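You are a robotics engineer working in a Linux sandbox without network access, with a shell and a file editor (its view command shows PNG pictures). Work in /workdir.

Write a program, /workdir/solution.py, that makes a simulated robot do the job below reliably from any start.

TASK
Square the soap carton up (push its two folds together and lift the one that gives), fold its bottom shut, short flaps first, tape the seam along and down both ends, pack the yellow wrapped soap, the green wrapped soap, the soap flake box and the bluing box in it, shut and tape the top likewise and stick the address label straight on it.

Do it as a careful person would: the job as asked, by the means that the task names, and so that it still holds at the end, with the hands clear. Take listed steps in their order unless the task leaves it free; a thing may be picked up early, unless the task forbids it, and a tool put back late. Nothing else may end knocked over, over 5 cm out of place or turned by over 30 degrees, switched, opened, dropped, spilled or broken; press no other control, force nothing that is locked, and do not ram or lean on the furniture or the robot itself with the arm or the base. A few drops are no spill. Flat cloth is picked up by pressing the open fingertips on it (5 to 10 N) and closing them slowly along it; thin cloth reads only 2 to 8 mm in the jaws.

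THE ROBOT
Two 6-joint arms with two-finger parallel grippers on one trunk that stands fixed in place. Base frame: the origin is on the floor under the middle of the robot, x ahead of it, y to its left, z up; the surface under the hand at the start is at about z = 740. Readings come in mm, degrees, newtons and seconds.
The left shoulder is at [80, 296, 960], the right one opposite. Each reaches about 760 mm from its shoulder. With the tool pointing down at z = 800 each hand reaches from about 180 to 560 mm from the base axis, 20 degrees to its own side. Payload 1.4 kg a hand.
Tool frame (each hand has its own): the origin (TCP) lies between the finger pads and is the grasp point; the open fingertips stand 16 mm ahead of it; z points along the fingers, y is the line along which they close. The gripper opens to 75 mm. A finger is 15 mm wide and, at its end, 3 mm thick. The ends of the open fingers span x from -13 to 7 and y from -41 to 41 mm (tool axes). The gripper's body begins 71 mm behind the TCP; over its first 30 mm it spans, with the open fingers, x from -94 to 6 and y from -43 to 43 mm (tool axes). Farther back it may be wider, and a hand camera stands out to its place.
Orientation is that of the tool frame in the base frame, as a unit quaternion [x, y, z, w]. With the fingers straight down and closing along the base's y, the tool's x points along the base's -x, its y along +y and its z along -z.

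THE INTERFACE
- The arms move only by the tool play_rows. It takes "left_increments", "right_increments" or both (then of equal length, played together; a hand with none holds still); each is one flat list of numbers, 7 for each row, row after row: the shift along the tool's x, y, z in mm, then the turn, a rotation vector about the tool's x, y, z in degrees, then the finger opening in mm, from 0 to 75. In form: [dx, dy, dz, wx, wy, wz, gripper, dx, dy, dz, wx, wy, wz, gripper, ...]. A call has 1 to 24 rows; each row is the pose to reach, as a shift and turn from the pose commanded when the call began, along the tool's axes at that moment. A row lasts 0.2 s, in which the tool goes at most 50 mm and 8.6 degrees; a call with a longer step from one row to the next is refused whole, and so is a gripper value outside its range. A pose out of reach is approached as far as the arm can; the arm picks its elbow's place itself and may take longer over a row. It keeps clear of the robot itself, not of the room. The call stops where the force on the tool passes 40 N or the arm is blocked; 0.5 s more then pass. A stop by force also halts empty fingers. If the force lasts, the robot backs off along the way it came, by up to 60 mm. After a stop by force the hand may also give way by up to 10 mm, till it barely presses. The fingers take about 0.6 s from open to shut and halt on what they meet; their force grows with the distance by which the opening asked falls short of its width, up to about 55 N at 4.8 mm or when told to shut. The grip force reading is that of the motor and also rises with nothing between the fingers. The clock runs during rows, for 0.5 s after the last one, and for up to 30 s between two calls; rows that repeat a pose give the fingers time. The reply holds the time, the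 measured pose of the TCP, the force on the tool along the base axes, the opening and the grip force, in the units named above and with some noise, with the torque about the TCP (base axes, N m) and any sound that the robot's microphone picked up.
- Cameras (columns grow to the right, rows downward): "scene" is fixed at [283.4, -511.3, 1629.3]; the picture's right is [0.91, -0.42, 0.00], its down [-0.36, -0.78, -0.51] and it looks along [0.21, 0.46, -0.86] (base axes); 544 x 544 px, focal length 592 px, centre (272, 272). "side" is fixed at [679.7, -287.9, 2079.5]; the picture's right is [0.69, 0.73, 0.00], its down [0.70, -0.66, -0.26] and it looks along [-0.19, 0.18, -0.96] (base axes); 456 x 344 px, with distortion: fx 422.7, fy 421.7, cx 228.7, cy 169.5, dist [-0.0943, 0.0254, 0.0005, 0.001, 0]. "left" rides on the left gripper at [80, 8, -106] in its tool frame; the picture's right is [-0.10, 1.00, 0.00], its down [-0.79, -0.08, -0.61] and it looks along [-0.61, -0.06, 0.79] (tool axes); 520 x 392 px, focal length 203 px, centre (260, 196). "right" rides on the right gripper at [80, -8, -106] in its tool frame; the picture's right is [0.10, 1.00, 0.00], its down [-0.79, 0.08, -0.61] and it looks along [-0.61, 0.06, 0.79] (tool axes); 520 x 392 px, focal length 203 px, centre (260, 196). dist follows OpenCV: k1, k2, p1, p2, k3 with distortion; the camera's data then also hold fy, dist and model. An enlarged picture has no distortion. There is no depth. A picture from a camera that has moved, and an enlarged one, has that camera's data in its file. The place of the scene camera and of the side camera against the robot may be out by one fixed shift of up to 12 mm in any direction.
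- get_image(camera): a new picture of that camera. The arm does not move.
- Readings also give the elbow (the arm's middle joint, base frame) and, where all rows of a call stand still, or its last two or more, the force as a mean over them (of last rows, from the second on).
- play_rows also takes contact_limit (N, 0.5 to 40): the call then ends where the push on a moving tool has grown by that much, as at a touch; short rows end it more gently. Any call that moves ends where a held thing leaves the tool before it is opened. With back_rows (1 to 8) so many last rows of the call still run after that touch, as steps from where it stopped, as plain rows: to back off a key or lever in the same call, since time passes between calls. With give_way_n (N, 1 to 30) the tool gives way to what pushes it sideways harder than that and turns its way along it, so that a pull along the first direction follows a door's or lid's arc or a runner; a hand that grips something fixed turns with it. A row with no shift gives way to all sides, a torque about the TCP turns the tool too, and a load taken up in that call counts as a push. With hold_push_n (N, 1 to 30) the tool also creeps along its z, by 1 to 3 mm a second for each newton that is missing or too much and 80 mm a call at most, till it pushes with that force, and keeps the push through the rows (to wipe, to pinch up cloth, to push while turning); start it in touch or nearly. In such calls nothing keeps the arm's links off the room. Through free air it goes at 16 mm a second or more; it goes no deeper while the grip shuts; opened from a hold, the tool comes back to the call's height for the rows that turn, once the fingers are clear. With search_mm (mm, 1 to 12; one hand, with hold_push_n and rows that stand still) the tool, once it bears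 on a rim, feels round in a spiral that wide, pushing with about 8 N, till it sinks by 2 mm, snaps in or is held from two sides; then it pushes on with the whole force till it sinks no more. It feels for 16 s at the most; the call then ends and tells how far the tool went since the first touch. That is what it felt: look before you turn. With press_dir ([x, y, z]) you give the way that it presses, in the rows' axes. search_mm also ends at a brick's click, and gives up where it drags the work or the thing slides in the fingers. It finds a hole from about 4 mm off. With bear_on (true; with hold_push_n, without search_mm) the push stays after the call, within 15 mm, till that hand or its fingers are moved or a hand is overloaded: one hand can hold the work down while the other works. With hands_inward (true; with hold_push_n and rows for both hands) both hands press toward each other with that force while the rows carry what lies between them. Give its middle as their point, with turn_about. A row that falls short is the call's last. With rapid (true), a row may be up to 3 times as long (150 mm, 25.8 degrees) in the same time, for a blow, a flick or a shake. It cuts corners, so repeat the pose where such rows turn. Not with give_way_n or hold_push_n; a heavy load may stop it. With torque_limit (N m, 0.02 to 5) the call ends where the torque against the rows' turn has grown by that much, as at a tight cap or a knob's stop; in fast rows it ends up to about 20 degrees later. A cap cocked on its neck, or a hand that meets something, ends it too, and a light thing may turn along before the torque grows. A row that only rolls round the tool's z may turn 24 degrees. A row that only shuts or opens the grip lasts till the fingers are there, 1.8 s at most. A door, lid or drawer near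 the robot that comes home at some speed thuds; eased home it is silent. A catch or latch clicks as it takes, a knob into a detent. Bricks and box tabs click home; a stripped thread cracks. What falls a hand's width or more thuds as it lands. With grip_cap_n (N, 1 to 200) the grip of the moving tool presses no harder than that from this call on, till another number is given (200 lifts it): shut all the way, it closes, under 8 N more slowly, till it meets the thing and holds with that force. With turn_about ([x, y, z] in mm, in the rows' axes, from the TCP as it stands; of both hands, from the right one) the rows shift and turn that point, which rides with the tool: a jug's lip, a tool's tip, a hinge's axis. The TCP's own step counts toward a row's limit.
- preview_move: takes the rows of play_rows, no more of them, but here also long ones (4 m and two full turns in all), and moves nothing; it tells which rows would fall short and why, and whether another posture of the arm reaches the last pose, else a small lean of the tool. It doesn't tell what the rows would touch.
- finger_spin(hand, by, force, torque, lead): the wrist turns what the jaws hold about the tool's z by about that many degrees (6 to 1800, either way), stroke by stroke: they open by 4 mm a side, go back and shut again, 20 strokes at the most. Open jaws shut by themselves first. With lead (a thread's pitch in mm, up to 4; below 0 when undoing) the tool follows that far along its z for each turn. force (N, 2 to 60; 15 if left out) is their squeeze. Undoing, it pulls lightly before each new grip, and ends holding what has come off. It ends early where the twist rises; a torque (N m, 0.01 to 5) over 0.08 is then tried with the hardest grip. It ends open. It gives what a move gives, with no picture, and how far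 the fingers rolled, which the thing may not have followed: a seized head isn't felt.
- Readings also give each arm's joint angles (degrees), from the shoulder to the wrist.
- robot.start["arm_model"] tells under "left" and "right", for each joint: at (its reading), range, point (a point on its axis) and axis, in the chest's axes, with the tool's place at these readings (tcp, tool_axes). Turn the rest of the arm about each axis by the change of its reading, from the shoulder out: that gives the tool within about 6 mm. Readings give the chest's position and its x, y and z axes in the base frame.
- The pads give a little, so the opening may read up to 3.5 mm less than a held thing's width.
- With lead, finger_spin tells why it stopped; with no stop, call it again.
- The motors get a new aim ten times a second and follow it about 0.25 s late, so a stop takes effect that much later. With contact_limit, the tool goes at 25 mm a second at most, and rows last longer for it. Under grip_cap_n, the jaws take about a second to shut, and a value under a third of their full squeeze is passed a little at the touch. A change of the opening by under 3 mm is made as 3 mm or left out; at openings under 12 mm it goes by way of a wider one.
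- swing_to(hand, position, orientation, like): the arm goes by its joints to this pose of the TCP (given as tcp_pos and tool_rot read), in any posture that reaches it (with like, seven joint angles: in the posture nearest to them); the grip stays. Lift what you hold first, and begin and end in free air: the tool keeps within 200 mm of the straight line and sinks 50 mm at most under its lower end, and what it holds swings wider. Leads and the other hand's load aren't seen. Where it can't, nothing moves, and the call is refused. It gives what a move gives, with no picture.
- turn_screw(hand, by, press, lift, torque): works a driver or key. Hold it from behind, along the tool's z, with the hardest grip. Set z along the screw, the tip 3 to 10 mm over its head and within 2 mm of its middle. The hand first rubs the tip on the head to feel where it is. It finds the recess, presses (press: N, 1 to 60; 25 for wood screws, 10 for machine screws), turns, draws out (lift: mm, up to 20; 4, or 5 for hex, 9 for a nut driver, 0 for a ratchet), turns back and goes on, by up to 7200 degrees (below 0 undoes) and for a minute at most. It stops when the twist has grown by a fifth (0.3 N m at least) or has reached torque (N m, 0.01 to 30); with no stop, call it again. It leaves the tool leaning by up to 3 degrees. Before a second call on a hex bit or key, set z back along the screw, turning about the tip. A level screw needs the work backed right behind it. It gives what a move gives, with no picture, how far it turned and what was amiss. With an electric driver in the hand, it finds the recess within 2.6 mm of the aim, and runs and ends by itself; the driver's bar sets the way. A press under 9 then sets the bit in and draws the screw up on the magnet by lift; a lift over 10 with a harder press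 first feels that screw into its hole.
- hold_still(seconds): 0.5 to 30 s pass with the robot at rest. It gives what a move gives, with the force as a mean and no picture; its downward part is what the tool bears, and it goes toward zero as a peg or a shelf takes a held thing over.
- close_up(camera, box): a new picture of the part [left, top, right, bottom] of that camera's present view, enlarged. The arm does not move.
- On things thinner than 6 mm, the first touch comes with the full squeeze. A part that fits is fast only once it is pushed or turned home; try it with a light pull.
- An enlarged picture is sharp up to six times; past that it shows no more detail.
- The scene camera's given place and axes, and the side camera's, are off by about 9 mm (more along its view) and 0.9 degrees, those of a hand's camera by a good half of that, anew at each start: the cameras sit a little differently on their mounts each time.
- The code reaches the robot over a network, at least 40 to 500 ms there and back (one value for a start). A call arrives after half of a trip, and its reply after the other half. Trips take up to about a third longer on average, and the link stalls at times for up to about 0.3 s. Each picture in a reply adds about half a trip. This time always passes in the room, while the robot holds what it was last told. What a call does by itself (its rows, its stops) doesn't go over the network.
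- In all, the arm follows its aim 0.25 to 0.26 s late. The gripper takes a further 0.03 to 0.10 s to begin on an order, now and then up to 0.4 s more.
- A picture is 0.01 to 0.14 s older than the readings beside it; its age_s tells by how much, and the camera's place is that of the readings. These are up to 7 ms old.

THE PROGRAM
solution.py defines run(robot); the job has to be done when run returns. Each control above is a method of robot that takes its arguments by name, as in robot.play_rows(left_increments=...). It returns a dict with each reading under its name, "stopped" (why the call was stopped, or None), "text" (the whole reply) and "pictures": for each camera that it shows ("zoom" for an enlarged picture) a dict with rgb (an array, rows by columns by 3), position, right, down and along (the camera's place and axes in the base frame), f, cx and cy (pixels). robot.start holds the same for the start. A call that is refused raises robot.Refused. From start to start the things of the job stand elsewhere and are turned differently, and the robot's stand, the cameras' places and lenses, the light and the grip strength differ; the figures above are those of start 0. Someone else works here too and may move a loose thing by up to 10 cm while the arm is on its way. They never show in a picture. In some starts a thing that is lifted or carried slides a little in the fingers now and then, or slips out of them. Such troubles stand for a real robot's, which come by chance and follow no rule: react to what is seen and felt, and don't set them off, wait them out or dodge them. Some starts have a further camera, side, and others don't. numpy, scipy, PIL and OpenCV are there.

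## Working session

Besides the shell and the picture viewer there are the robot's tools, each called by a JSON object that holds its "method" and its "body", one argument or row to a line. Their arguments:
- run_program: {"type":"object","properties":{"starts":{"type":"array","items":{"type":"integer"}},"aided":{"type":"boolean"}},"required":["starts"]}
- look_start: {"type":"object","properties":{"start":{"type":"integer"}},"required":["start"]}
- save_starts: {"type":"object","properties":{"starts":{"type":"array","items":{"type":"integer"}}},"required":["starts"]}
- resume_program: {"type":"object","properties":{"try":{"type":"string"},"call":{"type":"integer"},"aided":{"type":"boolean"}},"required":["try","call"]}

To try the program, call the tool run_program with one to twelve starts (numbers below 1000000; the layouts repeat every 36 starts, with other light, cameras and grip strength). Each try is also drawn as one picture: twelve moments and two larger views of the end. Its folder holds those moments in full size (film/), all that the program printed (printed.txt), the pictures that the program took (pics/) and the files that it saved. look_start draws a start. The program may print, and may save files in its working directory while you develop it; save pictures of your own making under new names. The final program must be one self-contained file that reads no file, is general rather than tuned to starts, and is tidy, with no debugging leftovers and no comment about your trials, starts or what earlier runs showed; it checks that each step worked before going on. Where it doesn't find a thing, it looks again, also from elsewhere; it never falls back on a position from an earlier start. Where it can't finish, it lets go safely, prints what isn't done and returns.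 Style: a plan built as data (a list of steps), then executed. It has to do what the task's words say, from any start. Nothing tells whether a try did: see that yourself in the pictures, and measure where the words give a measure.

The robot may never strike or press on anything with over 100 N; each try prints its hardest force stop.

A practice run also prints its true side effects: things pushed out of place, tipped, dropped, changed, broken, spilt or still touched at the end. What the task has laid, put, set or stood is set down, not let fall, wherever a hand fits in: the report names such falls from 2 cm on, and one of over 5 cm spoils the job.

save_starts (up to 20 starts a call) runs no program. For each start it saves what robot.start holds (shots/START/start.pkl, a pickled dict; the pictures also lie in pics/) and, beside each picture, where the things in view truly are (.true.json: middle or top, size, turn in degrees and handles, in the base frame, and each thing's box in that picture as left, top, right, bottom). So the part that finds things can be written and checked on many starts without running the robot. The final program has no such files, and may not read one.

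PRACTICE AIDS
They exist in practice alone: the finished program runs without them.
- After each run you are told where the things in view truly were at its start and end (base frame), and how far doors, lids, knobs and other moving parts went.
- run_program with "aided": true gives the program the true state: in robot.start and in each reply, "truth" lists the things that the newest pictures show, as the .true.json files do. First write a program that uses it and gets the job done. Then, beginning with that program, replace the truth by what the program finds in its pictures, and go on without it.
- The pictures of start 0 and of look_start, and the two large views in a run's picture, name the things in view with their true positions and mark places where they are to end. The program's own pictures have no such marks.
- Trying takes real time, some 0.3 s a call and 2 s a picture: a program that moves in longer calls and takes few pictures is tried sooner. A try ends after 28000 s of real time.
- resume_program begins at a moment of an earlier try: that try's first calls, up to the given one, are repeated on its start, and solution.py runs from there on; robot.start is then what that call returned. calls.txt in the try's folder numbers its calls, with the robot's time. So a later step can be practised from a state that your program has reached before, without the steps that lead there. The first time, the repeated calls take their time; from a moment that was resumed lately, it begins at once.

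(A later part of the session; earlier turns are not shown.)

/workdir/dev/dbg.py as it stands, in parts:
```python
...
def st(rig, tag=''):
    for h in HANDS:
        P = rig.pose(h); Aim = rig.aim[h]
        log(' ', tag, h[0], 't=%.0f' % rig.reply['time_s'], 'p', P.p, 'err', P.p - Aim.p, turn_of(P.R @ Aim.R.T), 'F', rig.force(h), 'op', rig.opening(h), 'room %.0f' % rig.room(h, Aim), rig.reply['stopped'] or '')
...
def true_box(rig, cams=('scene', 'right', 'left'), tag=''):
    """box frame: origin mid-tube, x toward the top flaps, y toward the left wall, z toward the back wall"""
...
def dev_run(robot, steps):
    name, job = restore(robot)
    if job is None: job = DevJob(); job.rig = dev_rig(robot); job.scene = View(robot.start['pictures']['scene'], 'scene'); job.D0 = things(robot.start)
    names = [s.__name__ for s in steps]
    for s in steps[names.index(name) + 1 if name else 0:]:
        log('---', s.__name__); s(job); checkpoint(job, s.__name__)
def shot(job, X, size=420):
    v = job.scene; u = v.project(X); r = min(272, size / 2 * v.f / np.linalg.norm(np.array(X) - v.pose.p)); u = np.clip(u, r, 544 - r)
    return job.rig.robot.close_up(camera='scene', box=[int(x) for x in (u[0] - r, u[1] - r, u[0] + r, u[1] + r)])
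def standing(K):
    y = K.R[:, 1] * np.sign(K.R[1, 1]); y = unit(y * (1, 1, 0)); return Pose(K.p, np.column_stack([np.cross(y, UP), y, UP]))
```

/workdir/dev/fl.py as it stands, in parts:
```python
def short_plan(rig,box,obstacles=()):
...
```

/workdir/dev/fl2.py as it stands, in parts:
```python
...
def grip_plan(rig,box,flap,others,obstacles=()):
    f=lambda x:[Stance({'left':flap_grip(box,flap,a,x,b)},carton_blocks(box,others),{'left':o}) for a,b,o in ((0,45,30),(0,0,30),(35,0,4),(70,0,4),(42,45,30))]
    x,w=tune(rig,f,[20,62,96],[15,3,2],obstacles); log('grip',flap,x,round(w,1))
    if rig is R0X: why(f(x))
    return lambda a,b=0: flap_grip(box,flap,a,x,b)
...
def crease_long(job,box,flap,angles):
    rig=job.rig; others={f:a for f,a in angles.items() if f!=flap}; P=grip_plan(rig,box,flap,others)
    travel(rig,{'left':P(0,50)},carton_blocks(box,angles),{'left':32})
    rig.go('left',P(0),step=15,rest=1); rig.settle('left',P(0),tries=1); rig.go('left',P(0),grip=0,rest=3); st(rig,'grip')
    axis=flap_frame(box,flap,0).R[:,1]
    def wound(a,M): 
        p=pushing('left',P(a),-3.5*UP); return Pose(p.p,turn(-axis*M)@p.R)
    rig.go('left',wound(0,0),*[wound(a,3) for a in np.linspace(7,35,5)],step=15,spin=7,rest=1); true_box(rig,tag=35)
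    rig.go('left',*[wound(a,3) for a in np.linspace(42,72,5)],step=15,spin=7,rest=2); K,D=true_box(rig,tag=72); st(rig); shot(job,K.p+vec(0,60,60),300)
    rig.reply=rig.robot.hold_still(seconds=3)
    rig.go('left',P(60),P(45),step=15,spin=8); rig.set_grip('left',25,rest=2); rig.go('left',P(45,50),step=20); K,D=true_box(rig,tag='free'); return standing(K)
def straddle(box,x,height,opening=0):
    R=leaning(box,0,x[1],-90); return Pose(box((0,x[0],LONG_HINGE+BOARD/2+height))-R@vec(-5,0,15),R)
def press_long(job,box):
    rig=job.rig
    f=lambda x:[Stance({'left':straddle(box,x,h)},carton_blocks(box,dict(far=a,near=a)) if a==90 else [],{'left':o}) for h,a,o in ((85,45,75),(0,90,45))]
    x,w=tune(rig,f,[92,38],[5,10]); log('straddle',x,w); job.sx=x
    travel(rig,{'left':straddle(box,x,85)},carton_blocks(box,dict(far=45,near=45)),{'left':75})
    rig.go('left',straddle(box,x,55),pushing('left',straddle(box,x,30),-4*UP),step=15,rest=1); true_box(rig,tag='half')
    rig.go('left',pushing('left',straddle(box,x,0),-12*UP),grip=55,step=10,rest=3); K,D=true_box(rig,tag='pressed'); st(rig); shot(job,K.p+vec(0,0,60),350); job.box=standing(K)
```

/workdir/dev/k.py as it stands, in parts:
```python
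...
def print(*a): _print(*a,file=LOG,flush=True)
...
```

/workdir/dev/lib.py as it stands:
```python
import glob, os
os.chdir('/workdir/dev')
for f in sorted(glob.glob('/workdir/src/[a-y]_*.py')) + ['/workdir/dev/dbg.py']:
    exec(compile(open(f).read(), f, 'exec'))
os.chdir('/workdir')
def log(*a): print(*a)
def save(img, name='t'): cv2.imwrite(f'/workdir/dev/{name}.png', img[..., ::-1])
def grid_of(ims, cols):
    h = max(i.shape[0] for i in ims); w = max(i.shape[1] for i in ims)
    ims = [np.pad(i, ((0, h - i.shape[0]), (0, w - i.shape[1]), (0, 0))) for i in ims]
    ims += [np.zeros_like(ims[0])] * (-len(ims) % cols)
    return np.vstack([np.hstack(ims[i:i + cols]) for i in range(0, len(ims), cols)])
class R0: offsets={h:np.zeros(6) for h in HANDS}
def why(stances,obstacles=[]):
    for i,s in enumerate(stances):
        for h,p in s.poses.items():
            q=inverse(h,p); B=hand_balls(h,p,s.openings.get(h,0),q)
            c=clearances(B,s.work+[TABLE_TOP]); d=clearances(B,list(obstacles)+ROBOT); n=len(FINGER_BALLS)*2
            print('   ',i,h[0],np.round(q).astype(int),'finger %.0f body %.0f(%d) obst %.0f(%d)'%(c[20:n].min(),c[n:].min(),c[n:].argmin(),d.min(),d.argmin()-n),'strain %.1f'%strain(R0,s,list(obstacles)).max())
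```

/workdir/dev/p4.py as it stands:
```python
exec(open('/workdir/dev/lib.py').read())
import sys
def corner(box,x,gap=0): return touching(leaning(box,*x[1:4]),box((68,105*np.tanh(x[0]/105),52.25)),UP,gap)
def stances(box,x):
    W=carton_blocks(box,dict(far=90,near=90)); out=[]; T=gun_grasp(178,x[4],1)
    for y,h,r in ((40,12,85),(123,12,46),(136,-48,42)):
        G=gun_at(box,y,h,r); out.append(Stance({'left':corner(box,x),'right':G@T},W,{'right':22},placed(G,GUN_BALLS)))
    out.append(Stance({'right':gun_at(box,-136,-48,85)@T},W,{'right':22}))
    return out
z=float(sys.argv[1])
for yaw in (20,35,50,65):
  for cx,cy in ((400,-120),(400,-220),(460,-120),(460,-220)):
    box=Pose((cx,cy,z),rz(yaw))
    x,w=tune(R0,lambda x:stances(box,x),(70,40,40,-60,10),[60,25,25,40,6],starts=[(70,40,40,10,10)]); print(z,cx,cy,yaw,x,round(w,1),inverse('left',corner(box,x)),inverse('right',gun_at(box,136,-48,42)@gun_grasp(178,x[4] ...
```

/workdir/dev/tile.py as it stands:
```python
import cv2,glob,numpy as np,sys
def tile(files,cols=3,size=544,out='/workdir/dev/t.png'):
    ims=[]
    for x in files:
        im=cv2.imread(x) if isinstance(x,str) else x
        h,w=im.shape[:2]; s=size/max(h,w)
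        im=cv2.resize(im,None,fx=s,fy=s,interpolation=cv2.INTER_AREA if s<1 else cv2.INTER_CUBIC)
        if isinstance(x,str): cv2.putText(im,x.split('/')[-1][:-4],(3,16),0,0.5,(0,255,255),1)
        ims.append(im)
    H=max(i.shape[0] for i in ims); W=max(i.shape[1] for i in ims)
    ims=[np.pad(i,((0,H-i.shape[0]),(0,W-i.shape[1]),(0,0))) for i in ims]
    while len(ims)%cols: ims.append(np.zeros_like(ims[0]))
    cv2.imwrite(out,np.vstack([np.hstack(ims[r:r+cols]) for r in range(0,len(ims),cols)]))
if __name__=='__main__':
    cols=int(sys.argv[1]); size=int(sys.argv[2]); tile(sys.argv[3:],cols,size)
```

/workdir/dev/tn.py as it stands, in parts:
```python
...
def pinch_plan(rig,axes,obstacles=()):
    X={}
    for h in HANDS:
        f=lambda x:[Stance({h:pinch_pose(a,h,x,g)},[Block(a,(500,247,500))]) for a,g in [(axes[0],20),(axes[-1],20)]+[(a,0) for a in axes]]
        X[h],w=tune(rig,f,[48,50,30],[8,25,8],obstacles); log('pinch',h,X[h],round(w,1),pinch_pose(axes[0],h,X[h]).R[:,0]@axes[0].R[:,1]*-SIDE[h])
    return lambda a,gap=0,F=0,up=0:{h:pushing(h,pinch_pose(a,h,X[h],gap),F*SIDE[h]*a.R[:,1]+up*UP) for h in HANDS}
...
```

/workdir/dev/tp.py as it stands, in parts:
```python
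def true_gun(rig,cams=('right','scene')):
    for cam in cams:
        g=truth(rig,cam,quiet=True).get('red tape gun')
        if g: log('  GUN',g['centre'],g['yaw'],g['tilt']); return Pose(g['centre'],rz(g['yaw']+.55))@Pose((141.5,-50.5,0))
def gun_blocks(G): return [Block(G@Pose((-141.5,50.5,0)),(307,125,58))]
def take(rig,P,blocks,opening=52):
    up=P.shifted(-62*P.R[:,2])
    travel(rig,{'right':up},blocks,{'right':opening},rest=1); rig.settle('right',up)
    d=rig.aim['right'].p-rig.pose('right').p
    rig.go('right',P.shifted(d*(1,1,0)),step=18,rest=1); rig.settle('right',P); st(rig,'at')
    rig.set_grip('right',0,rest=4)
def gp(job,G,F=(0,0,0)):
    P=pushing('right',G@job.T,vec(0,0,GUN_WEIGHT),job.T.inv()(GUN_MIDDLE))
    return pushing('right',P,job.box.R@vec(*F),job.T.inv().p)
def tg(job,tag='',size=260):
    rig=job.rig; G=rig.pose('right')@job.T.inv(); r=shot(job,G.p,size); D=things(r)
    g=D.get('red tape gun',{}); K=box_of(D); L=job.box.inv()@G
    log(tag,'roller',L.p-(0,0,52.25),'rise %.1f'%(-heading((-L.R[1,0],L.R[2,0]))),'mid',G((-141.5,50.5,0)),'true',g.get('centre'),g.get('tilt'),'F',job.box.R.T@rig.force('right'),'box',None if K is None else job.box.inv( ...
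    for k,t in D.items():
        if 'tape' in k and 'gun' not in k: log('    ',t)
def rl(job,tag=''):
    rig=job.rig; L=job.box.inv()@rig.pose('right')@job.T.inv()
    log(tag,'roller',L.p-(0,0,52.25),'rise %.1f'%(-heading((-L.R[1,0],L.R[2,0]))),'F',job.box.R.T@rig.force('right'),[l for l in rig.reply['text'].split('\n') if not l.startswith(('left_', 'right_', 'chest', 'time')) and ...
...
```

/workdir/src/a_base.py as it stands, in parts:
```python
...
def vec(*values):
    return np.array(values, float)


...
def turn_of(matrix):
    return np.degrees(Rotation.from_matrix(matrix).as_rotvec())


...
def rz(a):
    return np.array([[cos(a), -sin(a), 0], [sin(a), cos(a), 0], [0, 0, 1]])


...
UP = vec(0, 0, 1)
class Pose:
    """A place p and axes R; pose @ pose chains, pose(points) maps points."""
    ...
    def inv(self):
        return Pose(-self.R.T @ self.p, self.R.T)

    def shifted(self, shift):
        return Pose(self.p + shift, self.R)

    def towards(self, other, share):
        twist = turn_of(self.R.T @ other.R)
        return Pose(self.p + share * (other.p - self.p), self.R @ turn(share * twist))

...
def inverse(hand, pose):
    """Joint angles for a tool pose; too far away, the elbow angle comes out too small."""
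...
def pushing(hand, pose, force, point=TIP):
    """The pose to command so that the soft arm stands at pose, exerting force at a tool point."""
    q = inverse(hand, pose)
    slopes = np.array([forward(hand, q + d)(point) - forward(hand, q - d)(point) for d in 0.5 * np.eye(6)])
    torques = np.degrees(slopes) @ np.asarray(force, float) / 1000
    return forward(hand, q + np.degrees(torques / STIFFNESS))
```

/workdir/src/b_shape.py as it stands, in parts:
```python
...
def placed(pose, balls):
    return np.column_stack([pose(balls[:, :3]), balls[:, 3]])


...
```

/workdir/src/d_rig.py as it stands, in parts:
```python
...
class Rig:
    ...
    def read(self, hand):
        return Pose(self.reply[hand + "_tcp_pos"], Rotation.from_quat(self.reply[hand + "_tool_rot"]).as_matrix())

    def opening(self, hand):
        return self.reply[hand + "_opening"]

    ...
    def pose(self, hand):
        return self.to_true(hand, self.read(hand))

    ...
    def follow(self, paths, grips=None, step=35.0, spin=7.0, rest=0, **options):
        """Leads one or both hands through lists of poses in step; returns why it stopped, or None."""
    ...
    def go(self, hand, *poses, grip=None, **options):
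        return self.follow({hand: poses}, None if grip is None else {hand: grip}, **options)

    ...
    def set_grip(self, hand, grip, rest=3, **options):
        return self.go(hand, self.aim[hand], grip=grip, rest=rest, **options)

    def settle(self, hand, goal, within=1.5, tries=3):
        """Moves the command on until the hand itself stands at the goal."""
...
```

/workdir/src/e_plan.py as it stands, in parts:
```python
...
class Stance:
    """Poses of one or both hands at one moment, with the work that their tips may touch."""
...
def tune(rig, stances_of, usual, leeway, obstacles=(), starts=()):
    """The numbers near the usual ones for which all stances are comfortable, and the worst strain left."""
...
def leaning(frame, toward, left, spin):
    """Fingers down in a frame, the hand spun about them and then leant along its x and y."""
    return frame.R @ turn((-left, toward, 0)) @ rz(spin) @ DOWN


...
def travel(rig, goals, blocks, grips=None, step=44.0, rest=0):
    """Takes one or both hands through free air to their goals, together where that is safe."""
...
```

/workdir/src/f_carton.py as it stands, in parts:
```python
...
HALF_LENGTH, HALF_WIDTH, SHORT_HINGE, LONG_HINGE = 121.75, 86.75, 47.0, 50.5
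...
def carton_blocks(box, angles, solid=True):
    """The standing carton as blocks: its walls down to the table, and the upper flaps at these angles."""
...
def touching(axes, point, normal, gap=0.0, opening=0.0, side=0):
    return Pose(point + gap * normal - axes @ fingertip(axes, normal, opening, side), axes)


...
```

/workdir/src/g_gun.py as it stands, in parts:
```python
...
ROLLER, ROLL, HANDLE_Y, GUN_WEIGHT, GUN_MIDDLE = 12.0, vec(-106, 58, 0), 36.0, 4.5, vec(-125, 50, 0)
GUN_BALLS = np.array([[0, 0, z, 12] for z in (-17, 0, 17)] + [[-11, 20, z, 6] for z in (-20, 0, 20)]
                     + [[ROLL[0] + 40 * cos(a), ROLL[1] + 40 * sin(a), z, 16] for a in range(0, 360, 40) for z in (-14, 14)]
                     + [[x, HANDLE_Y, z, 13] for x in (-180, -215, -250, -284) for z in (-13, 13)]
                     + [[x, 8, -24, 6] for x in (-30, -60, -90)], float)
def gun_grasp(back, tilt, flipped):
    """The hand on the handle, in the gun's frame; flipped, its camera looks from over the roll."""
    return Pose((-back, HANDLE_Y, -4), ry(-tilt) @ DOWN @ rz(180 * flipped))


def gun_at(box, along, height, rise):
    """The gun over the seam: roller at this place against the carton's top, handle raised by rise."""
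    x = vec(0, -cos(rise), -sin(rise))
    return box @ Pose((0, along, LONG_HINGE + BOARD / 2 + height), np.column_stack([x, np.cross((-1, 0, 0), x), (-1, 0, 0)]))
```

```bash
cd /workdir && cat > dev/p5.py <<'EOF'
exec(open('/workdir/dev/lib.py').read())
import sys
for f in ('fl.py','fl2.py','tn.py'): exec(open('/workdir/dev/'+f).read())
out=[]
def log(*a): out.append('%s %s'%(' '.join(str(s) for s in a if isinstance(s,str)),[s for s in a if isinstance(s,float)][:1]))
z=float(sys.argv[1])
for yaw in (30,38,46):
  for cx,cy in ((380,-130),(380,-220),(440,-130),(440,-220)):
    box=Pose((cx,cy,z),rz(yaw)); out.clear()
    short_plan(R0,box)
    grip_plan(R0,box,'far',dict(near=0,left=88,right=88)); grip_plan(R0,box,'near',dict(far=43,left=88,right=88))
    T=gun_grasp(178,10,1)
    def f(x):
        S=[Stance({'left':straddle(box,x,h)},carton_blocks(box,dict(far=a,near=a)) if a==90 else [],{'left':o}) for h,a,o in ((85,45,75),(0,90,45))]
        for y,h in ((-160,-48),(-136,-48),(-112,24),(-20,12)):
            G=gun_at(box,y,h,x[2]); S.append(Stance({'left':straddle(box,x,0),'right':G@T},carton_blocks(box,dict(far=90,near=90)),{'left':55,'right':22},placed(G,GUN_BALLS)))
        return S
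    x,w=tune(R0,f,[80,38,85],[5,10,4]); log('straddle',round(w,1))
    if z>800:
        A=box@Pose((-20,0,-40)); keys=[A,A.shifted((0,0,740+160-A.p[2])),A.shifted((0,0,-40))]
        pinch_plan(R0,keys)
    print(z,cx,cy,yaw,' | '.join(out),flush=True)
EOF
sed -i 's/(500,247,500)/(330,247,330)/' dev/tn.py
python3 dev/p5.py 876.5 > /tmp/a & python3 dev/p5.py 792.25 > /tmp/b; wait; cat /tmp/a /tmp/b | sed 's/np.float64//g'
```

```text
876.5 380 -130 30 short left [(0.4)] | short right [(0.4)] | grip far [(0.0)] | grip near [(3.4)] | straddle [(1.1)] | pinch left [(4.4)] | pinch right [(0.1)]
876.5 380 -220 30 short left [(0.6)] | short right [(0.7)] | grip far [(0.0)] | grip near [(0.3)] | straddle [(1.1)] | pinch left [(2.6)] | pinch right [(0.8)]
876.5 440 -130 30 short left [(1.2)] | short right [(1.7)] | grip far [(0.0)] | grip near [(0.3)] | straddle [(1.1)] | pinch left [(0.3)] | pinch right [(0.2)]
876.5 440 -220 30 short left [(0.7)] | short right [(4.6)] | grip far [(0.0)] | grip near [(0.3)] | straddle [(1.0)] | pinch left [(0.3)] | pinch right [(0.6)]
876.5 380 -130 38 short left [(0.4)] | short right [(0.4)] | grip far [(0.0)] | grip near [(4.3)] | straddle [(1.1)] | pinch left [(2.2)] | pinch right [(0.2)]
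876.5 380 -220 38 short left [(0.5)] | short right [(1.4)] | grip far [(0.0)] | grip near [(0.3)] | straddle [(1.1)] | pinch left [(4.5)] | pinch right [(5.5)]
876.5 440 -130 38 short left [(0.4)] | short right [(1.5)] | grip far [(0.0)] | grip near [(1.0)] | straddle [(1.1)] | pinch left [(1.8)] | pinch right [(0.5)]
876.5 440 -220 38 short left [(0.8)] | short right [(4.7)] | grip far [(0.0)] | grip near [(0.3)] | straddle [(1.0)] | pinch left [(1.8)] | pinch right [(3.7)]
876.5 380 -130 46 short left [(0.4)] | short right [(0.8)] | grip far [(0.0)] | grip near [(3.3)] | straddle [(1.1)] | pinch left [(65.3)] | pinch right [(0.7)]
876.5 380 -220 46 short left [(0.6)] | short right [(4.6)] | grip far [(0.0)] | grip near [(0.3)] | straddle [(1.1)] | pinch left [(65.3)] | pinch right [(12.4)]
876.5 440 -130 46 short left [(1.9)] | short right [(1.5)] | grip far [(0.0)] | grip near [(1.1)] | straddle [(1.1)] | pinch left [(4.2)] | pinch right [(0.7)]
876.5 440 -220 46 short left [(0.7)] | short right [(5.5)] | grip far [(0.0)] | grip near [(0.3)] | straddle [(1.1)] | pinch left [(4.2)] | pinch right [(9.5)]
792.25 380 -130 30 short left [(0.4)] | short right [(0.9)] | grip far [(9.2)] | grip near [(10.3)] | straddle [(1.1)]
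792.25 380 -220 30 short left [(0.4)] | short right [(0.4)] | grip far [(2.3)] | grip near [(10.0)] | straddle [(1.1)]
792.25 440 -130 30 short left [(0.4)] | short right [(5.3)] | grip far [(7.3)] | grip near [(6.7)] | straddle [(1.1)]
792.25 440 -220 30 short left [(2.1)] | short right [(5.5)] | grip far [(0.0)] | grip near [(3.2)] | straddle [(1.1)]
792.25 380 -130 38 short left [(0.4)] | short right [(0.4)] | grip far [(7.6)] | grip near [(12.2)] | straddle [(1.1)]
792.25 380 -220 38 short left [(0.4)] | short right [(0.4)] | grip far [(5.5)] | grip near [(11.7)] | straddle [(1.1)]
792.25 440 -130 38 short left [(0.4)] | short right [(0.4)] | grip far [(4.9)] | grip near [(8.8)] | straddle [(1.1)]
792.25 440 -220 38 short left [(0.6)] | short right [(4.7)] | grip far [(0.0)] | grip near [(5.5)] | straddle [(1.1)]
792.25 380 -130 46 short left [(0.4)] | short right [(0.4)] | grip far [(6.6)] | grip near [(24.9)] | straddle [(1.1)]
792.25 380 -220 46 short left [(0.4)] | short right [(0.6)] | grip far [(6.8)] | grip near [(28.2)] | straddle [(1.1)]
792.25 440 -130 46 short left [(0.4)] | short right [(5.0)] | grip far [(2.0)] | grip near [(10.7)] | straddle [(1.1)]
792.25 440 -220 46 short left [(2.8)] | short right [(4.9)] | grip far [(0.3)] | grip near [(10.4)] | straddle [(1.1)]
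```

```bash
cd /workdir
cat >> dev/tp.py <<'EOF'
def far_hold(box,x,gap=0): return touching(leaning(box,*x[1:4]),box((66,105*np.tanh(x[0]/105),52.25)),UP,gap)
def hold_plan(job):
    box=job.box; W=carton_blocks(box,dict(far=90,near=90))
    def f(x):
        return [Stance({'left':far_hold(box,x),'right':G@job.T},W,{'right':22},placed(G,GUN_BALLS)) for y,h,r in ((40,12,85),(123,12,46),(136,-48,42),(190,25,50)) for G in [gun_at(box,y,h,r)]]
    x,w=tune(job.rig,f,(60,40,40,-60),[60,25,25,40]); log('hold',x,w); return x
def tape_first(job):
    rig=job.rig; box=job.box; A=lambda y,h,r,F=(0,0,0): gp(job,gun_at(box,y,h-3,r),F)
    S=straddle(box,job.sx,0); r=86
    rig.go('right',A(-160,-48,r),A(-140,-48,r),step=15)
    rig.follow({'right':[A(-135,-48,r,(0,6,0))],'left':[pushing('left',S,box.R@vec(0,-2.5,-12))]},step=10,rest=1); y0=rl(job,'wall')[1]
    rig.go('right',A(y0,-18,r,(0,6,0)),step=10); rl(job,'up')
    rig.follow({'right':[A(y0,18,r,(0,4.5,0))]},step=5); rl(job,'over')
    rig.follow({'right':[A(y0+23,24,r)],'left':[pushing('left',S,-12*UP)]},step=10); rl(job,'back')
    rig.go('right',A(y0+25,12,r,(0,0.5,-5)),step=8); rl(job,'down')
    rig.go('right',A(-25,12,90,(0,.5,-5)),step=14); job.top=rl(job,'mid')[2]; job.y0=y0; true_box(rig)
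def tape_second(job):
    rig=job.rig; box=job.box; A=lambda y,h,r,F=(0,0,0): gp(job,gun_at(box,y,h-3+job.top-12,r),F)
    x=hold_plan(job); W=carton_blocks(box,dict(far=90,near=90))
    rig.go('left',straddle(box,job.sx,20),step=25)
    travel(rig,{'left':far_hold(box,x,22)},W,{'left':0})
    rig.go('left',far_hold(box,x),pushing('left',far_hold(box,x),-9*UP),step=12,rest=1); st(rig,'hold')
    rig.go('right',A(40,12,85,(0,.5,-5)),A(112,12,48,(0,.5,-5)),step=14); rl(job,'end'); true_box(rig)
    y1=job.y0+270
    rig.go('right',A(y1+2,12,42,(0,.5,-4)),step=5); rl(job,'drop')
    rig.go('right',A(y1+3,-7,42),step=8); rl(job,'level')
    rig.follow({'right':[A(y1,-7,42,(0,-5.5,0))],'left':[pushing('left',far_hold(box,x),box.R@vec(0,2,-9))]},step=8,rest=1); rl(job,'wall'); true_box(rig)
    rig.go('right',A(y1,-48,42,(0,-5.5,0)),step=10); rl(job,'down'); true_box(rig)
    rig.follow({'right':[A(y1+12,-48,42),A(y1+55,35,52)],'left':[pushing('left',far_hold(box,x),-9*UP)]},step=20); rl(job,'cut')
    rig.go('left',far_hold(box,x,25),step=25); true_box(rig)
EOF
cat > dev/e35.py <<'EOF'
def s_short(job): pass
def s_move(job):
    rig=job.rig; K,D=true_box(rig); box=standing(K); blocks=carton_blocks(box,dict(far=0,near=0,left=88,right=88))
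    goal=Pose((420,-175,box.p[2]),rz(35))
    hold=lambda b,x: Pose(b((-86.75,x[0],LONG_HINGE+64)),leaning(b,0,x[1],-90))
    x,w=tune(rig,lambda x:[Stance({'left':hold(b,x)}) for b in (box,goal)],[60,45],[15,15]); log(x,w)
    G=Pose((409+13,-486,769),rz(10.5))@Pose((141.5,-50.5,0)); T=gun_grasp(222,0,0)
    travel(rig,{'left':hold(box,x).shifted((0,25,40)),'right':(G@T).shifted((0,0,70))},blocks+gun_blocks(G),{'left':40,'right':52})
    rig.go('left',hold(box,x),step=15); rig.set_grip('left',0,rest=4)
    rig.go('left',*[hold(box.towards(goal,k),x) for k in (.25,.5,.75,1)],step=12,rest=1); rig.settle('left',hold(goal,x)); rig.set_grip('left',40); rig.go('left',hold(goal,x).shifted((0,25,40)))
    G=true_gun(rig); take(rig,G@T,blocks); job.G0=G
    M=Pose(G(GUN_MIDDLE)); G2=M@Pose((0,-10,0),rz(35))@M.inv()@G
    rig.go('right',(G@T).shifted((0,0,3)),(G2@T).shifted((0,0,3)),G2@T,step=15,spin=6,rest=1); rig.set_grip('right',52); rig.go('right',(G2@T).shifted((0,0,70))); job.G=true_gun(rig)
    log(inverse('right',job.G@gun_grasp(178,10,1)))
def s_long(job):
    K,D=true_box(job.rig); box=crease_long(job,standing(K),'far',dict(far=0,near=0,left=88,right=88))
    job.box=crease_long(job,box,'near',dict(far=43,near=0,left=88,right=88))
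def s_press(job): press_long(job,job.box)
def s_take(job):
    rig=job.rig; box=job.box; blocks=carton_blocks(box,dict(far=90,near=90)); G=true_gun(rig); job.G=G
    take(rig,G@gun_grasp(178,10,1),blocks); job.T=G.inv()@rig.pose('right'); log('T',job.T.p,turn_of(gun_grasp(178,10,1).R.T@job.T.R))
    rig.go('right',gp(job,G.shifted((0,0,60))),step=20)
    rig.held['right']=placed(job.T.inv(),GUN_BALLS)
    travel(rig,{'right':gp(job,gun_at(box,-165,-40,86))},blocks,rest=2); tg(job,'ready',500)
def s_first(job): tape_first(job)
def s_second(job): tape_second(job); shot(job,job.box((0,0,50)),420)
def run(robot): dev_run(robot,[s_short,s_move,s_long,s_press,s_take,s_first,s_second])
EOF
sed -i 's/\[92,38\],\[5,10\]/[80,38],[5,10]/' dev/fl2.py
./mk dev/fl2.py dev/tp.py dev/e35.py
```

```text
17:02:11
```

{"method": "resume_program", "body": {
  "try": "034_start0",
  "call": 50,
  "aided": true
}}

```text
start 0: the program ran to its end; ended at 267 s after 92 calls; force stops 0; side effects: soap carton front bottom is still touched; parcel gun is still touched; soap carton does not stay where it was left; picture: runs/049_start0/film.png
truly, at the start (base frame, mm): soap carton middle [400.0, -65.0, 742.0], turned -90.0 degrees; wrapped soap middle [345.0, 318.0, 759.0], turned -5.0 degrees; soap carton inside top [355.0, -65.0, 828.0], turned -90.0 degrees; wrapped soap middle [252.0, 228.0, 759.0], turned -19.0 degrees; soap flake box middle [425.0, 140.0, 759.0], turned 0.0 degrees; bluing box middle [449.0, 272.0, 756.0], turned -96.0 degrees; address label middle [545.0, 195.0, 815.0], turned -90.0 degrees; soap carton left bottom flap middle [310.0, -30.0, 749.0], turned to 0.0 degrees (shut 90.0, open 0.0); soap carton front bottom flap middle [306.0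, -65.0, 742.0], turned to 0.0 degrees (shut 90.0, open 0.0); soap carton left wall middle [400.0, -30.0, 749.0], turned to 2.0 degrees (shut 90.0, open 0.0); soap carton left top flap middle [490.0, -30.0, 749.0], turned to 0.0 degrees (shut 90.0, open 0.0); soap carton back bottom flap middle [306.0, -235.0, 752.0], turned to 0.0 degrees (shut 90.0, open 0.0); soap carton front top flap middle [494.0, -65.0, 742.0], turned to 0.0 degrees (shut 90.0, open 0.0); soap carton back wall middle [400.0, -235.0, 752.0], turned to 178.0 degrees (shut 90.0, open 0.0); soap carton right bottom flap middle [310.0, -270.0, 745.0], turned to -0.0 degrees (shut 90.0, open 0.0); label feeder middle [571.0, 195.0, 777.0], turned -90.0 degrees
truly, at the end (base frame, mm): soap carton middle [416.0, -100.0, 906.0], turned -135.0 degrees; wrapped soap middle [345.0, 318.0, 759.0], turned -5.0 degrees; soap carton inside top [488.0, -151.0, 948.0], turned -135.0 degrees; wrapped soap middle [252.0, 228.0, 759.0], turned -19.0 degrees; soap flake box middle [425.0, 140.0, 759.0], turned 0.0 degrees; bluing box middle [449.0, 272.0, 756.0], turned -96.0 degrees; address label middle [545.0, 195.0, 815.0], turned -90.0 degrees; soap carton front bottom flap middle [421.0, -62.0, 987.0], turned to -33.0 degrees (shut 90.0, open 0.0); red tape gun middle [398.0, -75.0, 1089.0], turned -67.0 degrees; soap carton left bottom flap middle [539.0, -99.0, 926.0], turned to 87.2 degrees (shut 90.0, open 0.0); soap carton left wall middle [557.0, -83.0, 865.0], turned to 87.9 degrees (shut 90.0, open 0.0); soap carton right bottom flap middle [432.0, -208.0, 969.0], turned to 102.3 degrees (shut 90.0, open 0.0); soap carton front top flap middle [387.0, -114.0, 819.0], turned to -14.7 degrees (shut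 90.0, open 0.0); soap carton back bottom flap middle [557.0, -206.0, 996.0], turned to -1.0 degrees (shut 90.0, open 0.0); soap carton left top flap middle [534.0, -106.0, 781.0], turned to 1.8 degrees (shut 90.0, open 0.0); soap carton back wall middle [534.0, -228.0, 908.0], turned to 92.2 degrees (shut 90.0, open 0.0)
truly, parts that move: soap carton left bottom flap turns from 90 (shut) to 0 (open) degrees: 0 at the start, 0 to 156.1 on the way, 87.2 at the end; soap carton front bottom flap turns from 90 (shut) to 0 (open) degrees: 0 at the start, -33.5 to 73.8 on the way, -33 at the end; soap carton left wall turns from 90 (shut) to 0 (open) degrees: 2 at the start, 2 to 131.9 on the way, 87.9 at the end; soap carton left top flap turns from 90 (shut) to 0 (open) degrees: 0 at the start, 0 to 1.8 on the way, 1.8 at the end; soap carton back bottom flap turns from 90 (shut) to 0 (open) degrees: 0 at the start, -1.5 to 0 on the way, -1 at the end; soap carton front top flap turns from 90 (shut) to 0 (open) degrees: 0 at the start, -15.5 to 1.8 on the way, -14.7 at the end; soap carton back wall turns from 90 (shut) to 0 (open) degrees: 178 at the start, 48.1 to 178 on the way, 92.2 at the end; soap carton right bottom flap turns from 90 (shut) to 0 (open) degrees: -0 at the start, -0 to 155.6 on the way, 102.3 at the end
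```

```bash
cd /workdir && N=90 ./last 3 600 'zoom' 3 | cut -c1-180; grep hold runs/049_start0/calls.txt
```

```text
17:11:15
runs/049_start0
RESTORED s_short /workdir/dev/ck/96.60_385_380.pkl 0.7
--- s_move
  BOX  [437.4 -97.  876. ] top [   0.    0. -100.] left [ -2. 100.   0.] walls 87.9 {'bbf': -1.4, 'fbf': -1.4, 'lbf': 87.6, 'rbf': 87.4}
[60. 45.] 0.0
  GUN [422.1, -485.4, 769.0] 10.0 0
  at l t=121 p [ 316.1 -151.4 1027.8] err [ 1.6 -0.8 -2.7] [-0.5 -0.1 -0.1] F [-0.3 -1.  -1.5] op 39.6 room 41 
  at r t=121 p [ 346.3 -514.7  765.8] err [-0.2  0.8  0.8] [-0.  -0.  -0.2] F [ 0.5 -0.2  1.7] op 51.4 room 45 
  GUN [427.3, -497.3, 769.0] 44.0 0
[-43.4  45.8  94.2  39.7  80.   92.1]
CHECKPOINT s_move t=130.80
--- s_long
  BOX  [ 421.7 -178.2  876. ] top [   0.    0. -100.] left [-57.  82.   0.] walls 87.7 {'bbf': -1.4, 'ftf': 1.1, 'lbf': 87.4, 'rbf': 87.2}
grip far [14.6 61.5 96. ] 0.0
  grip l t=140 p [439.8 -49.8 987.1] err [ 1.7  0.  -0.9] [-0.2  0.1  0.3] F [-1.9  1.4 -0.2] op 0.0 room 47 
  grip r t=140 p [ 379.2 -573.   834.9] err [-1.3 -1.1 -0.1] [-0.2  0.4 -0.2] F [ 0.   0.3 -1.2] op 51.8 room 27 
  BOX 35 [ 429.5 -158.9  876. ] top [   0.    0. -100.] left [-44.  90.   0.] walls 87.7 {'bbf': -1.3, 'lbf': 87.3, 'rbf': 87.1}
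  BOX 72 [ 419.8 -169.5  876. ] top [   0.    0. -100.] left [-51.  86.   0.] walls 87.7 {'bbf': -1.3, 'fbf': -1.6, 'lbf': 88.9, 'rbf': 87.0}
   l t=148 p [392.3 -76.1 934.2] err [ 6.9  0.3 22.4] [-4.  -2.3  1.2] F [1.1 1.2 4.8] op 0.0 room 23 
   r t=148 p [ 379.3 -573.3  835.7] err [-1.2 -1.4  0.7] [-0.2  0.3 -0.2] F [-0.1  0.5 -1. ] op 51.8 room 27 
  BOX free [ 418.4 -171.5  876. ] top [   0.    0. -100.] left [-51.  86.   0.] walls 87.7 {'bbf': -1.3, 'fbf': -1.4, 'lbf': 88.9, 'rbf': 87.0}
grip near [ 3.8 61.6 96.2] 0.3
  grip l t=166 p [ 295.6 -133.1  988.6] err [ 0.8 -0.1  0.5] [-0.1 -0.1  0.1] F [-1.4  2.2  0.1] op 2.6 room 32 
  grip r t=166 p [ 379.9 -574.2  836.8] err [-0.5 -2.2  1.8] [-0.4  0.1 -0.1] F [ 1.7 -0.5 -0.8] op 51.8 room 27 
  BOX 35 [ 416.  -173.   876.7] top [   0.    0. -100.] left [-49.  87.   0.] walls 88.4 {'bbf': -1.3, 'fbf': 36.0, 'ftf': 1.5, 'lbf': 88.0, 'rbf': 87.0}
  BOX 72 [ 416.  -172.6  876. ] top [   0.    0. -100.] left [-49.  87.   0.] walls 88.3 {'bbf': -1.3, 'fbf': 73.7, 'ftf': 1.3, 'lbf': 89.3, 'rbf': 88.4}
   l t=174 p [ 346.1 -102.7  942.5] err [ 5.9 -4.6 29.6] [-4.6 -4.5  0.3] F [-2.3  1.9  5.4] op 2.6 room 16 
   r t=174 p [ 379.9 -574.2  836.9] err [-0.5 -2.2  1.9] [-0.4  0.1 -0.1] F [ 1.3 -0.3 -0.4] op 51.8 room 27 
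  BOX free [ 417.6 -172.4  876. ] top [   0.    0. -100.] left [-50.  87.   0.] walls 88.8 {'bbf': -1.3, 'fbf': 41.7, 'ftf': 1.2, 'lbf': 87.9, 'rbf': 87.4}
CHECKPOINT s_long t=186.30
--- s_press
straddle [80.  38.2] 1.1160686735997845
  BOX half [ 419.6 -170.7  876. ] top [   0.    0. -100.] left [-50.  87.   0.] walls 88.8 {'bbf': -1.3, 'fbf': 64.9, 'lbf': 88.8, 'rbf': 87.8}
  BOX pressed [ 447.1 -151.   876. ] top [   0.    0. -100.] left [-39.  92.   0.] walls 88.0 {'bbf': -1.2, 'fbf': 34.2, 'ftf': -1.5, 'lbf': 91.5, 'rbf': 87.3}
   l t=198 p [358.1 -89.6 940.2] err [ 19.6 -40.4  66.8] [-12.7  -6.9  -1.2] F [-2.2  3.7 16.8] op 54.8 room 47 
   r t=198 p [ 380.  -574.5  837.7] err [-0.4 -2.5  2.7] [-0.3  0.   0. ] F [ 1.2 -0.6 -0.7] op 51.8 room 27 
CHECKPOINT s_press t=200.60
--- s_take
  GUN [427.3, -497.3, 769.0] 44.0 0
  at l t=212 p [358.2 -89.7 940.2] err [ 19.7 -40.6  66.8] [-12.7  -6.8  -1. ] F [-2.7  4.5 15.8] op 54.8 room 47 
  at r t=212 p [ 411.7 -533.6  766. ] err [-0.1  0.9  1. ] [-0.1 -0.1 -0.2] F [ 0.6 -2.4  0.9] op 51.8 room 20 
T [-177.5   34.9   -3.7] [-0.3  0.1  0.1]
ready roller [   1.2 -165.1  -39.6] rise 86.0 mid [ 528.1 -340.  1033.3] true [522.8, -344.4, 1030.0] 91 F [ 0.6 -0.8 -6.1] box [ 0.2 -0.4  0. ] {'bbf': -1.1, 'fbf': 34.2, 'ftf': -
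CHECKPOINT s_take t=225.20
--- s_first
wall roller [   3.1 -126.3  -47.3] rise 87.1 F [ 3.1 -8.1 -3.6] []
up roller [   4.5 -125.4  -17.9] rise 86.3 F [ 0.7 -7.1 -5.9] []
over roller [ -8.4 -82.2  11.5] rise 92.1 F [-2.   0.7 -6.9] []
back roller [   2.4 -104.9   24.1] rise 85.9 F [ 0.6 -0.2 -4.3] []
down roller [ -8.8 -87.4  -1.2] rise 88.7 F [-2.7  2.7 -0.9] []
mid roller [  2.6 -74.8   4. ] rise 84.5 F [ 4.8 -8.1  0.5] []
  BOX  [ 462.6 -135.1  878.6] top [   1.   -2. -100.] left [-39.  92.  -2.] walls 90.2 {'bbf': -1.1, 'fbf': 44.5, 'ftf': -9.0, 'lbf': 98.3, 'rbf': 105.2}
CHECKPOINT s_first t=241.50
--- s_second
hold [ 274.6   55.    57.1 -143.9] 19.860341054836844
  hold l t=250 p [475.2 -16.7 979. ] err [  9.3 -15.6  95.9] [-11.2  -8.    0.2] F [-3.   3.  21.6] op 3.0 room 8 
  hold r t=250 p [ 471.2 -190.6 1128.4] err [ 0.4 11.9 23. ] [ 3.5 -3.9  1.6] F [2.2 2.5 0.5] op 21.8 room 45 
end roller [-31.8   2.9  31.2] rise 38.3 F [  5.8 -26.8   0.5] []
  BOX  [ 493.2 -159.   907.7] top [-23. -26. -94.] left [ 63.  70. -35.] walls 87.7 {'fbf': -30.6, 'ftf': -14.3, 'lbf': 87.3, 'ltf': 1.8, 'rbf': 113.8}
STOP ['right hand out of reach, approached as far as the arm can: row 1 (row 1: the arm would meet the other arm; short by 5.0 mm and 1.0 degrees)']
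drop roller [-31.9   4.7  31.9] rise 38.3 F [  7.3 -25.3   2.8] ['right hand out of reach, approached as far as the arm can: row 1 (row 1: the arm would meet the other arm; short b
STOP ['right hand out of reach, approached as far as the arm can: row 1 (row 1: the arm would meet the other arm; short by 5.0 mm and 1.0 degrees)']
level roller [-31.2   5.7  31.8] rise 38.4 F [  7.5 -25.    2.9] ['right hand out of reach, approached as far as the arm can: row 1 (row 1: the arm would meet the other arm; short 
STOP ['right hand out of reach, approached as far as the arm can: row 2 (row 2: the arm would meet the other arm; short by 14.0 mm and 1.0 degrees)']
wall roller [-32.    8.7  33.2] rise 37.8 F [  8.3 -23.3   4.7] ['right hand out of reach, approached as far as the arm can: row 2 (row 2: the arm would meet the other arm; short b
  BOX  [ 490.3 -159.8  907.4] top [-24. -25. -94.] left [ 64.  68. -35.] walls 87.9 {'fbf': -32.4, 'ftf': -14.3, 'lbf': 87.3, 'ltf': 1.7, 'rbf': 108.7}
STOP ['right hand out of reach, approached as far as the arm can: row 2 (row 2: the arm would meet the other arm; short by 14.0 mm and 1.0 degrees)']
down roller [-31.5  11.5  33.7] rise 37.5 F [  9.9 -23.4   6.1] ['right hand out of reach, approached as far as the arm can: row 2 (row 2: the arm would meet the other arm; short b
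  BOX  [ 488.7 -160.6  907. ] top [-24. -25. -94.] left [ 65.  68. -35.] walls 88.1 {'fbf': -33.2, 'ftf': -14.3, 'lbf': 87.2, 'ltf': 1.7, 'rbf': 106.8}
STOP ['right hand out of reach, approached as far as the arm can: row 1 (row 1: the arm would meet the other arm; short by 14.0 mm and 2.0 degrees)']
cut roller [-30.8  13.4  33.9] rise 37.6 F [  9.7 -23.5   5.9] ['right hand out of reach, approached as far as the arm can: row 1 (row 1: the arm would meet the other arm; short by
  BOX  [ 485.3 -161.9  906.8] top [-24. -24. -94.] left [ 67.  66. -34.] walls 87.8 {'fbf': -32.9, 'ftf': -14.6, 'lbf': 87.2, 'ltf': 1.8, 'rbf': 103.3}
CHECKPOINT s_second t=266.30
10 35.0 s hold_still
13 41.5 s hold_still
40 78.6 s hold_still
50 96.6 s hold_still
69 130.8 s hold_still
80 152.7 s hold_still
94 179.0 s hold_still
99 186.3 s hold_still
106 200.6 s hold_still
117 225.2 s hold_still
126 241.5 s hold_still
142 266.3 s hold_still
```

View /workdir/dev/t.png

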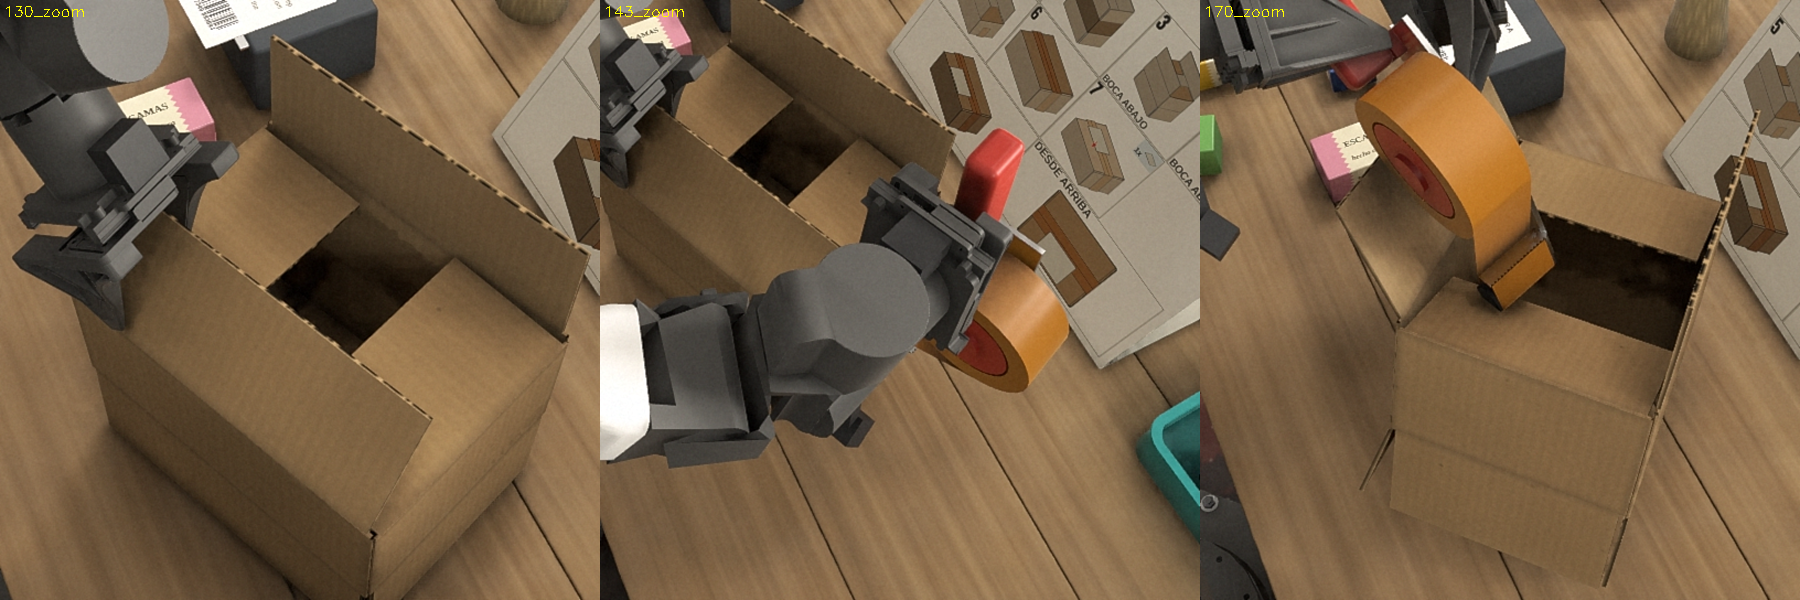

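```bash
cd /workdir && sed -n 62,82p runs/049_start0/calls.txt; ls runs/049_start0/pics/*.png | sed -n 1,40p | xargs -n1 basename | tr '\n' ' '; ls runs/049_start0 runs/049_start0/film
```

```text
62 118.8 s play_rows
63 120.7 s play_rows
64 122.9 s play_rows
65 125.6 s play_rows
66 127.5 s play_rows
67 128.9 s play_rows
68 129.3 s get_image
69 130.8 s hold_still
70 131.2 s get_image
71 135.4 s play_rows
72 137.3 s play_rows
73 138.6 s play_rows
74 140.3 s play_rows
75 143.9 s play_rows
76 144.2 s get_image
77 147.7 s play_rows
78 148.1 s get_image
79 148.6 s close_up
80 152.7 s hold_still
81 154.7 s play_rows
82 156.4 s play_rows
067_scene.png 080_right.png 088_right.png 091_scene.png 098_scene.png 100_scene.png 101_zoom.png 107_scene.png 114_scene.png 116_scene.png 117_zoom.png 123_scene.png 127_scene.png 129_scene.png 130_zoom.png 132_right.png 143_zoom.png 153_scene.png 160_scene.png 164_scene.png 166_scene.png 169_scene.png 170_zoom.png runs/049_start0:
calls.txt
film
film.png
log.txt
pics
printed.txt
solution.py

runs/049_start0/film:
00_0s.png
01_27s.png
02_54s.png
03_76s.png
04_97s.png
05_123s.png
06_144s.png
07_170s.png
08_185s.png
09_222s.png
10_255s.png
11_267s.png
```

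```bash
cd /workdir && python3 dev/tile.py 4 480 runs/049_start0/pics/{091,098,100}_scene.png runs/049_start0/pics/101_zoom.png; python3 - <<'EOF'
exec(open('/workdir/dev/lib.py').read()); exec(open('/workdir/dev/fl2.py').read())
box=Pose((421.7,-178.2,876),rz(35)); P=grip_plan(R0,box,'far',dict(near=0,left=88,right=88))
for b in (50,0):
    p=P(0,b); print(box.inv()(p.p), box.R.T@p.R, inverse('left',p))
EOF
```

```text
grip far [14.6 61.5 96. ] 0.0
[ 86.8 144.4 124.6] [[-0.   1.   0. ]
 [ 0.3  0.  -1. ]
 [-1.   0.  -0.3]] [ 35.4   2.2 129.7 -26.5  71.   -5.1]
[ 86.8  96.  112. ] [[-0.   1.   0. ]
 [ 0.3  0.  -1. ]
 [-1.   0.  -0.3]] [ 37.9  13.  120.5 -28.3  73.5  -4.4]
```

View /workdir/dev/t.png

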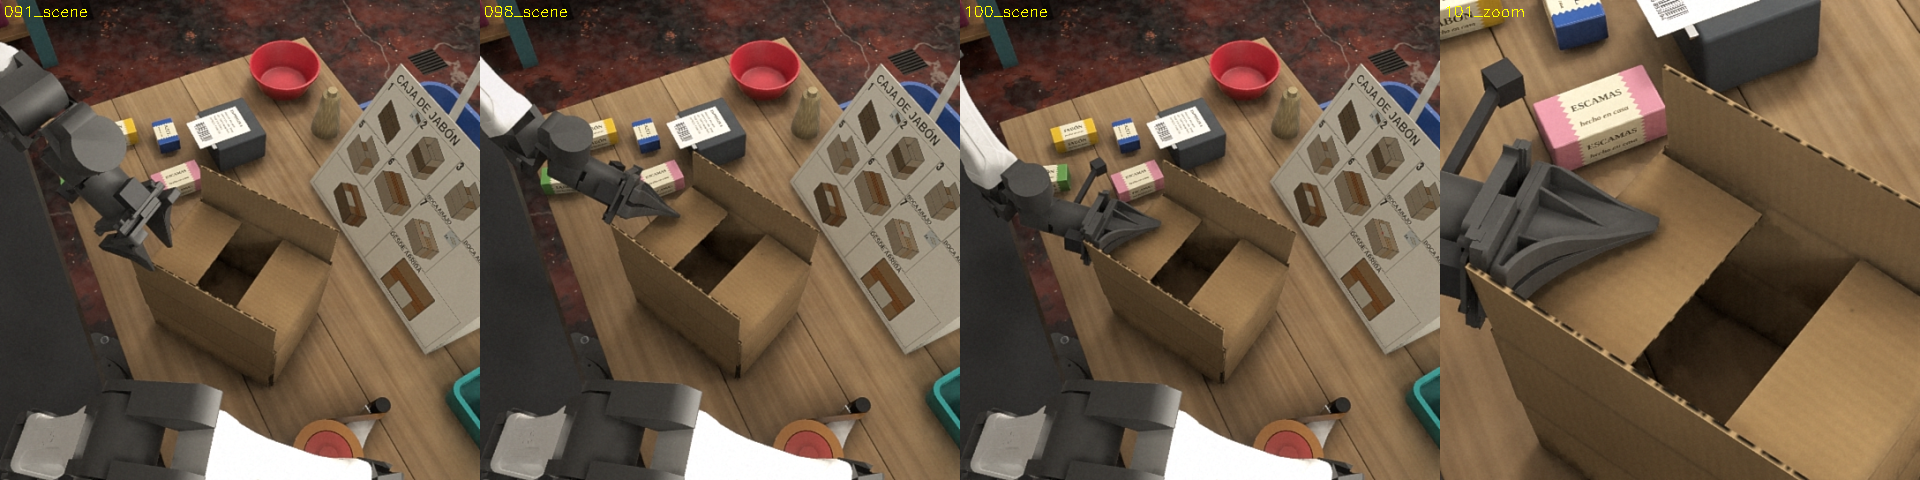

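```bash
cd /workdir
python3 - <<'EOF'
s=open('/workdir/dev/e35.py').read()
s=s.replace("def s_long(job):\n","def s_long(job):\n    P=job.rig.aim['left']; job.rig.go('left',P.shifted(-45*P.R[:,2]))\n")
open('/workdir/dev/e35.py','w').write(s)
s=open('/workdir/dev/fl2.py').read()
s=s.replace("st(rig,'grip')","st(rig,'grip'); assert rig.opening('left')>1")
open('/workdir/dev/fl2.py','w').write(s)
EOF
./mk dev/fl2.py dev/tp.py dev/e35.py
```

```text
17:17:44
```

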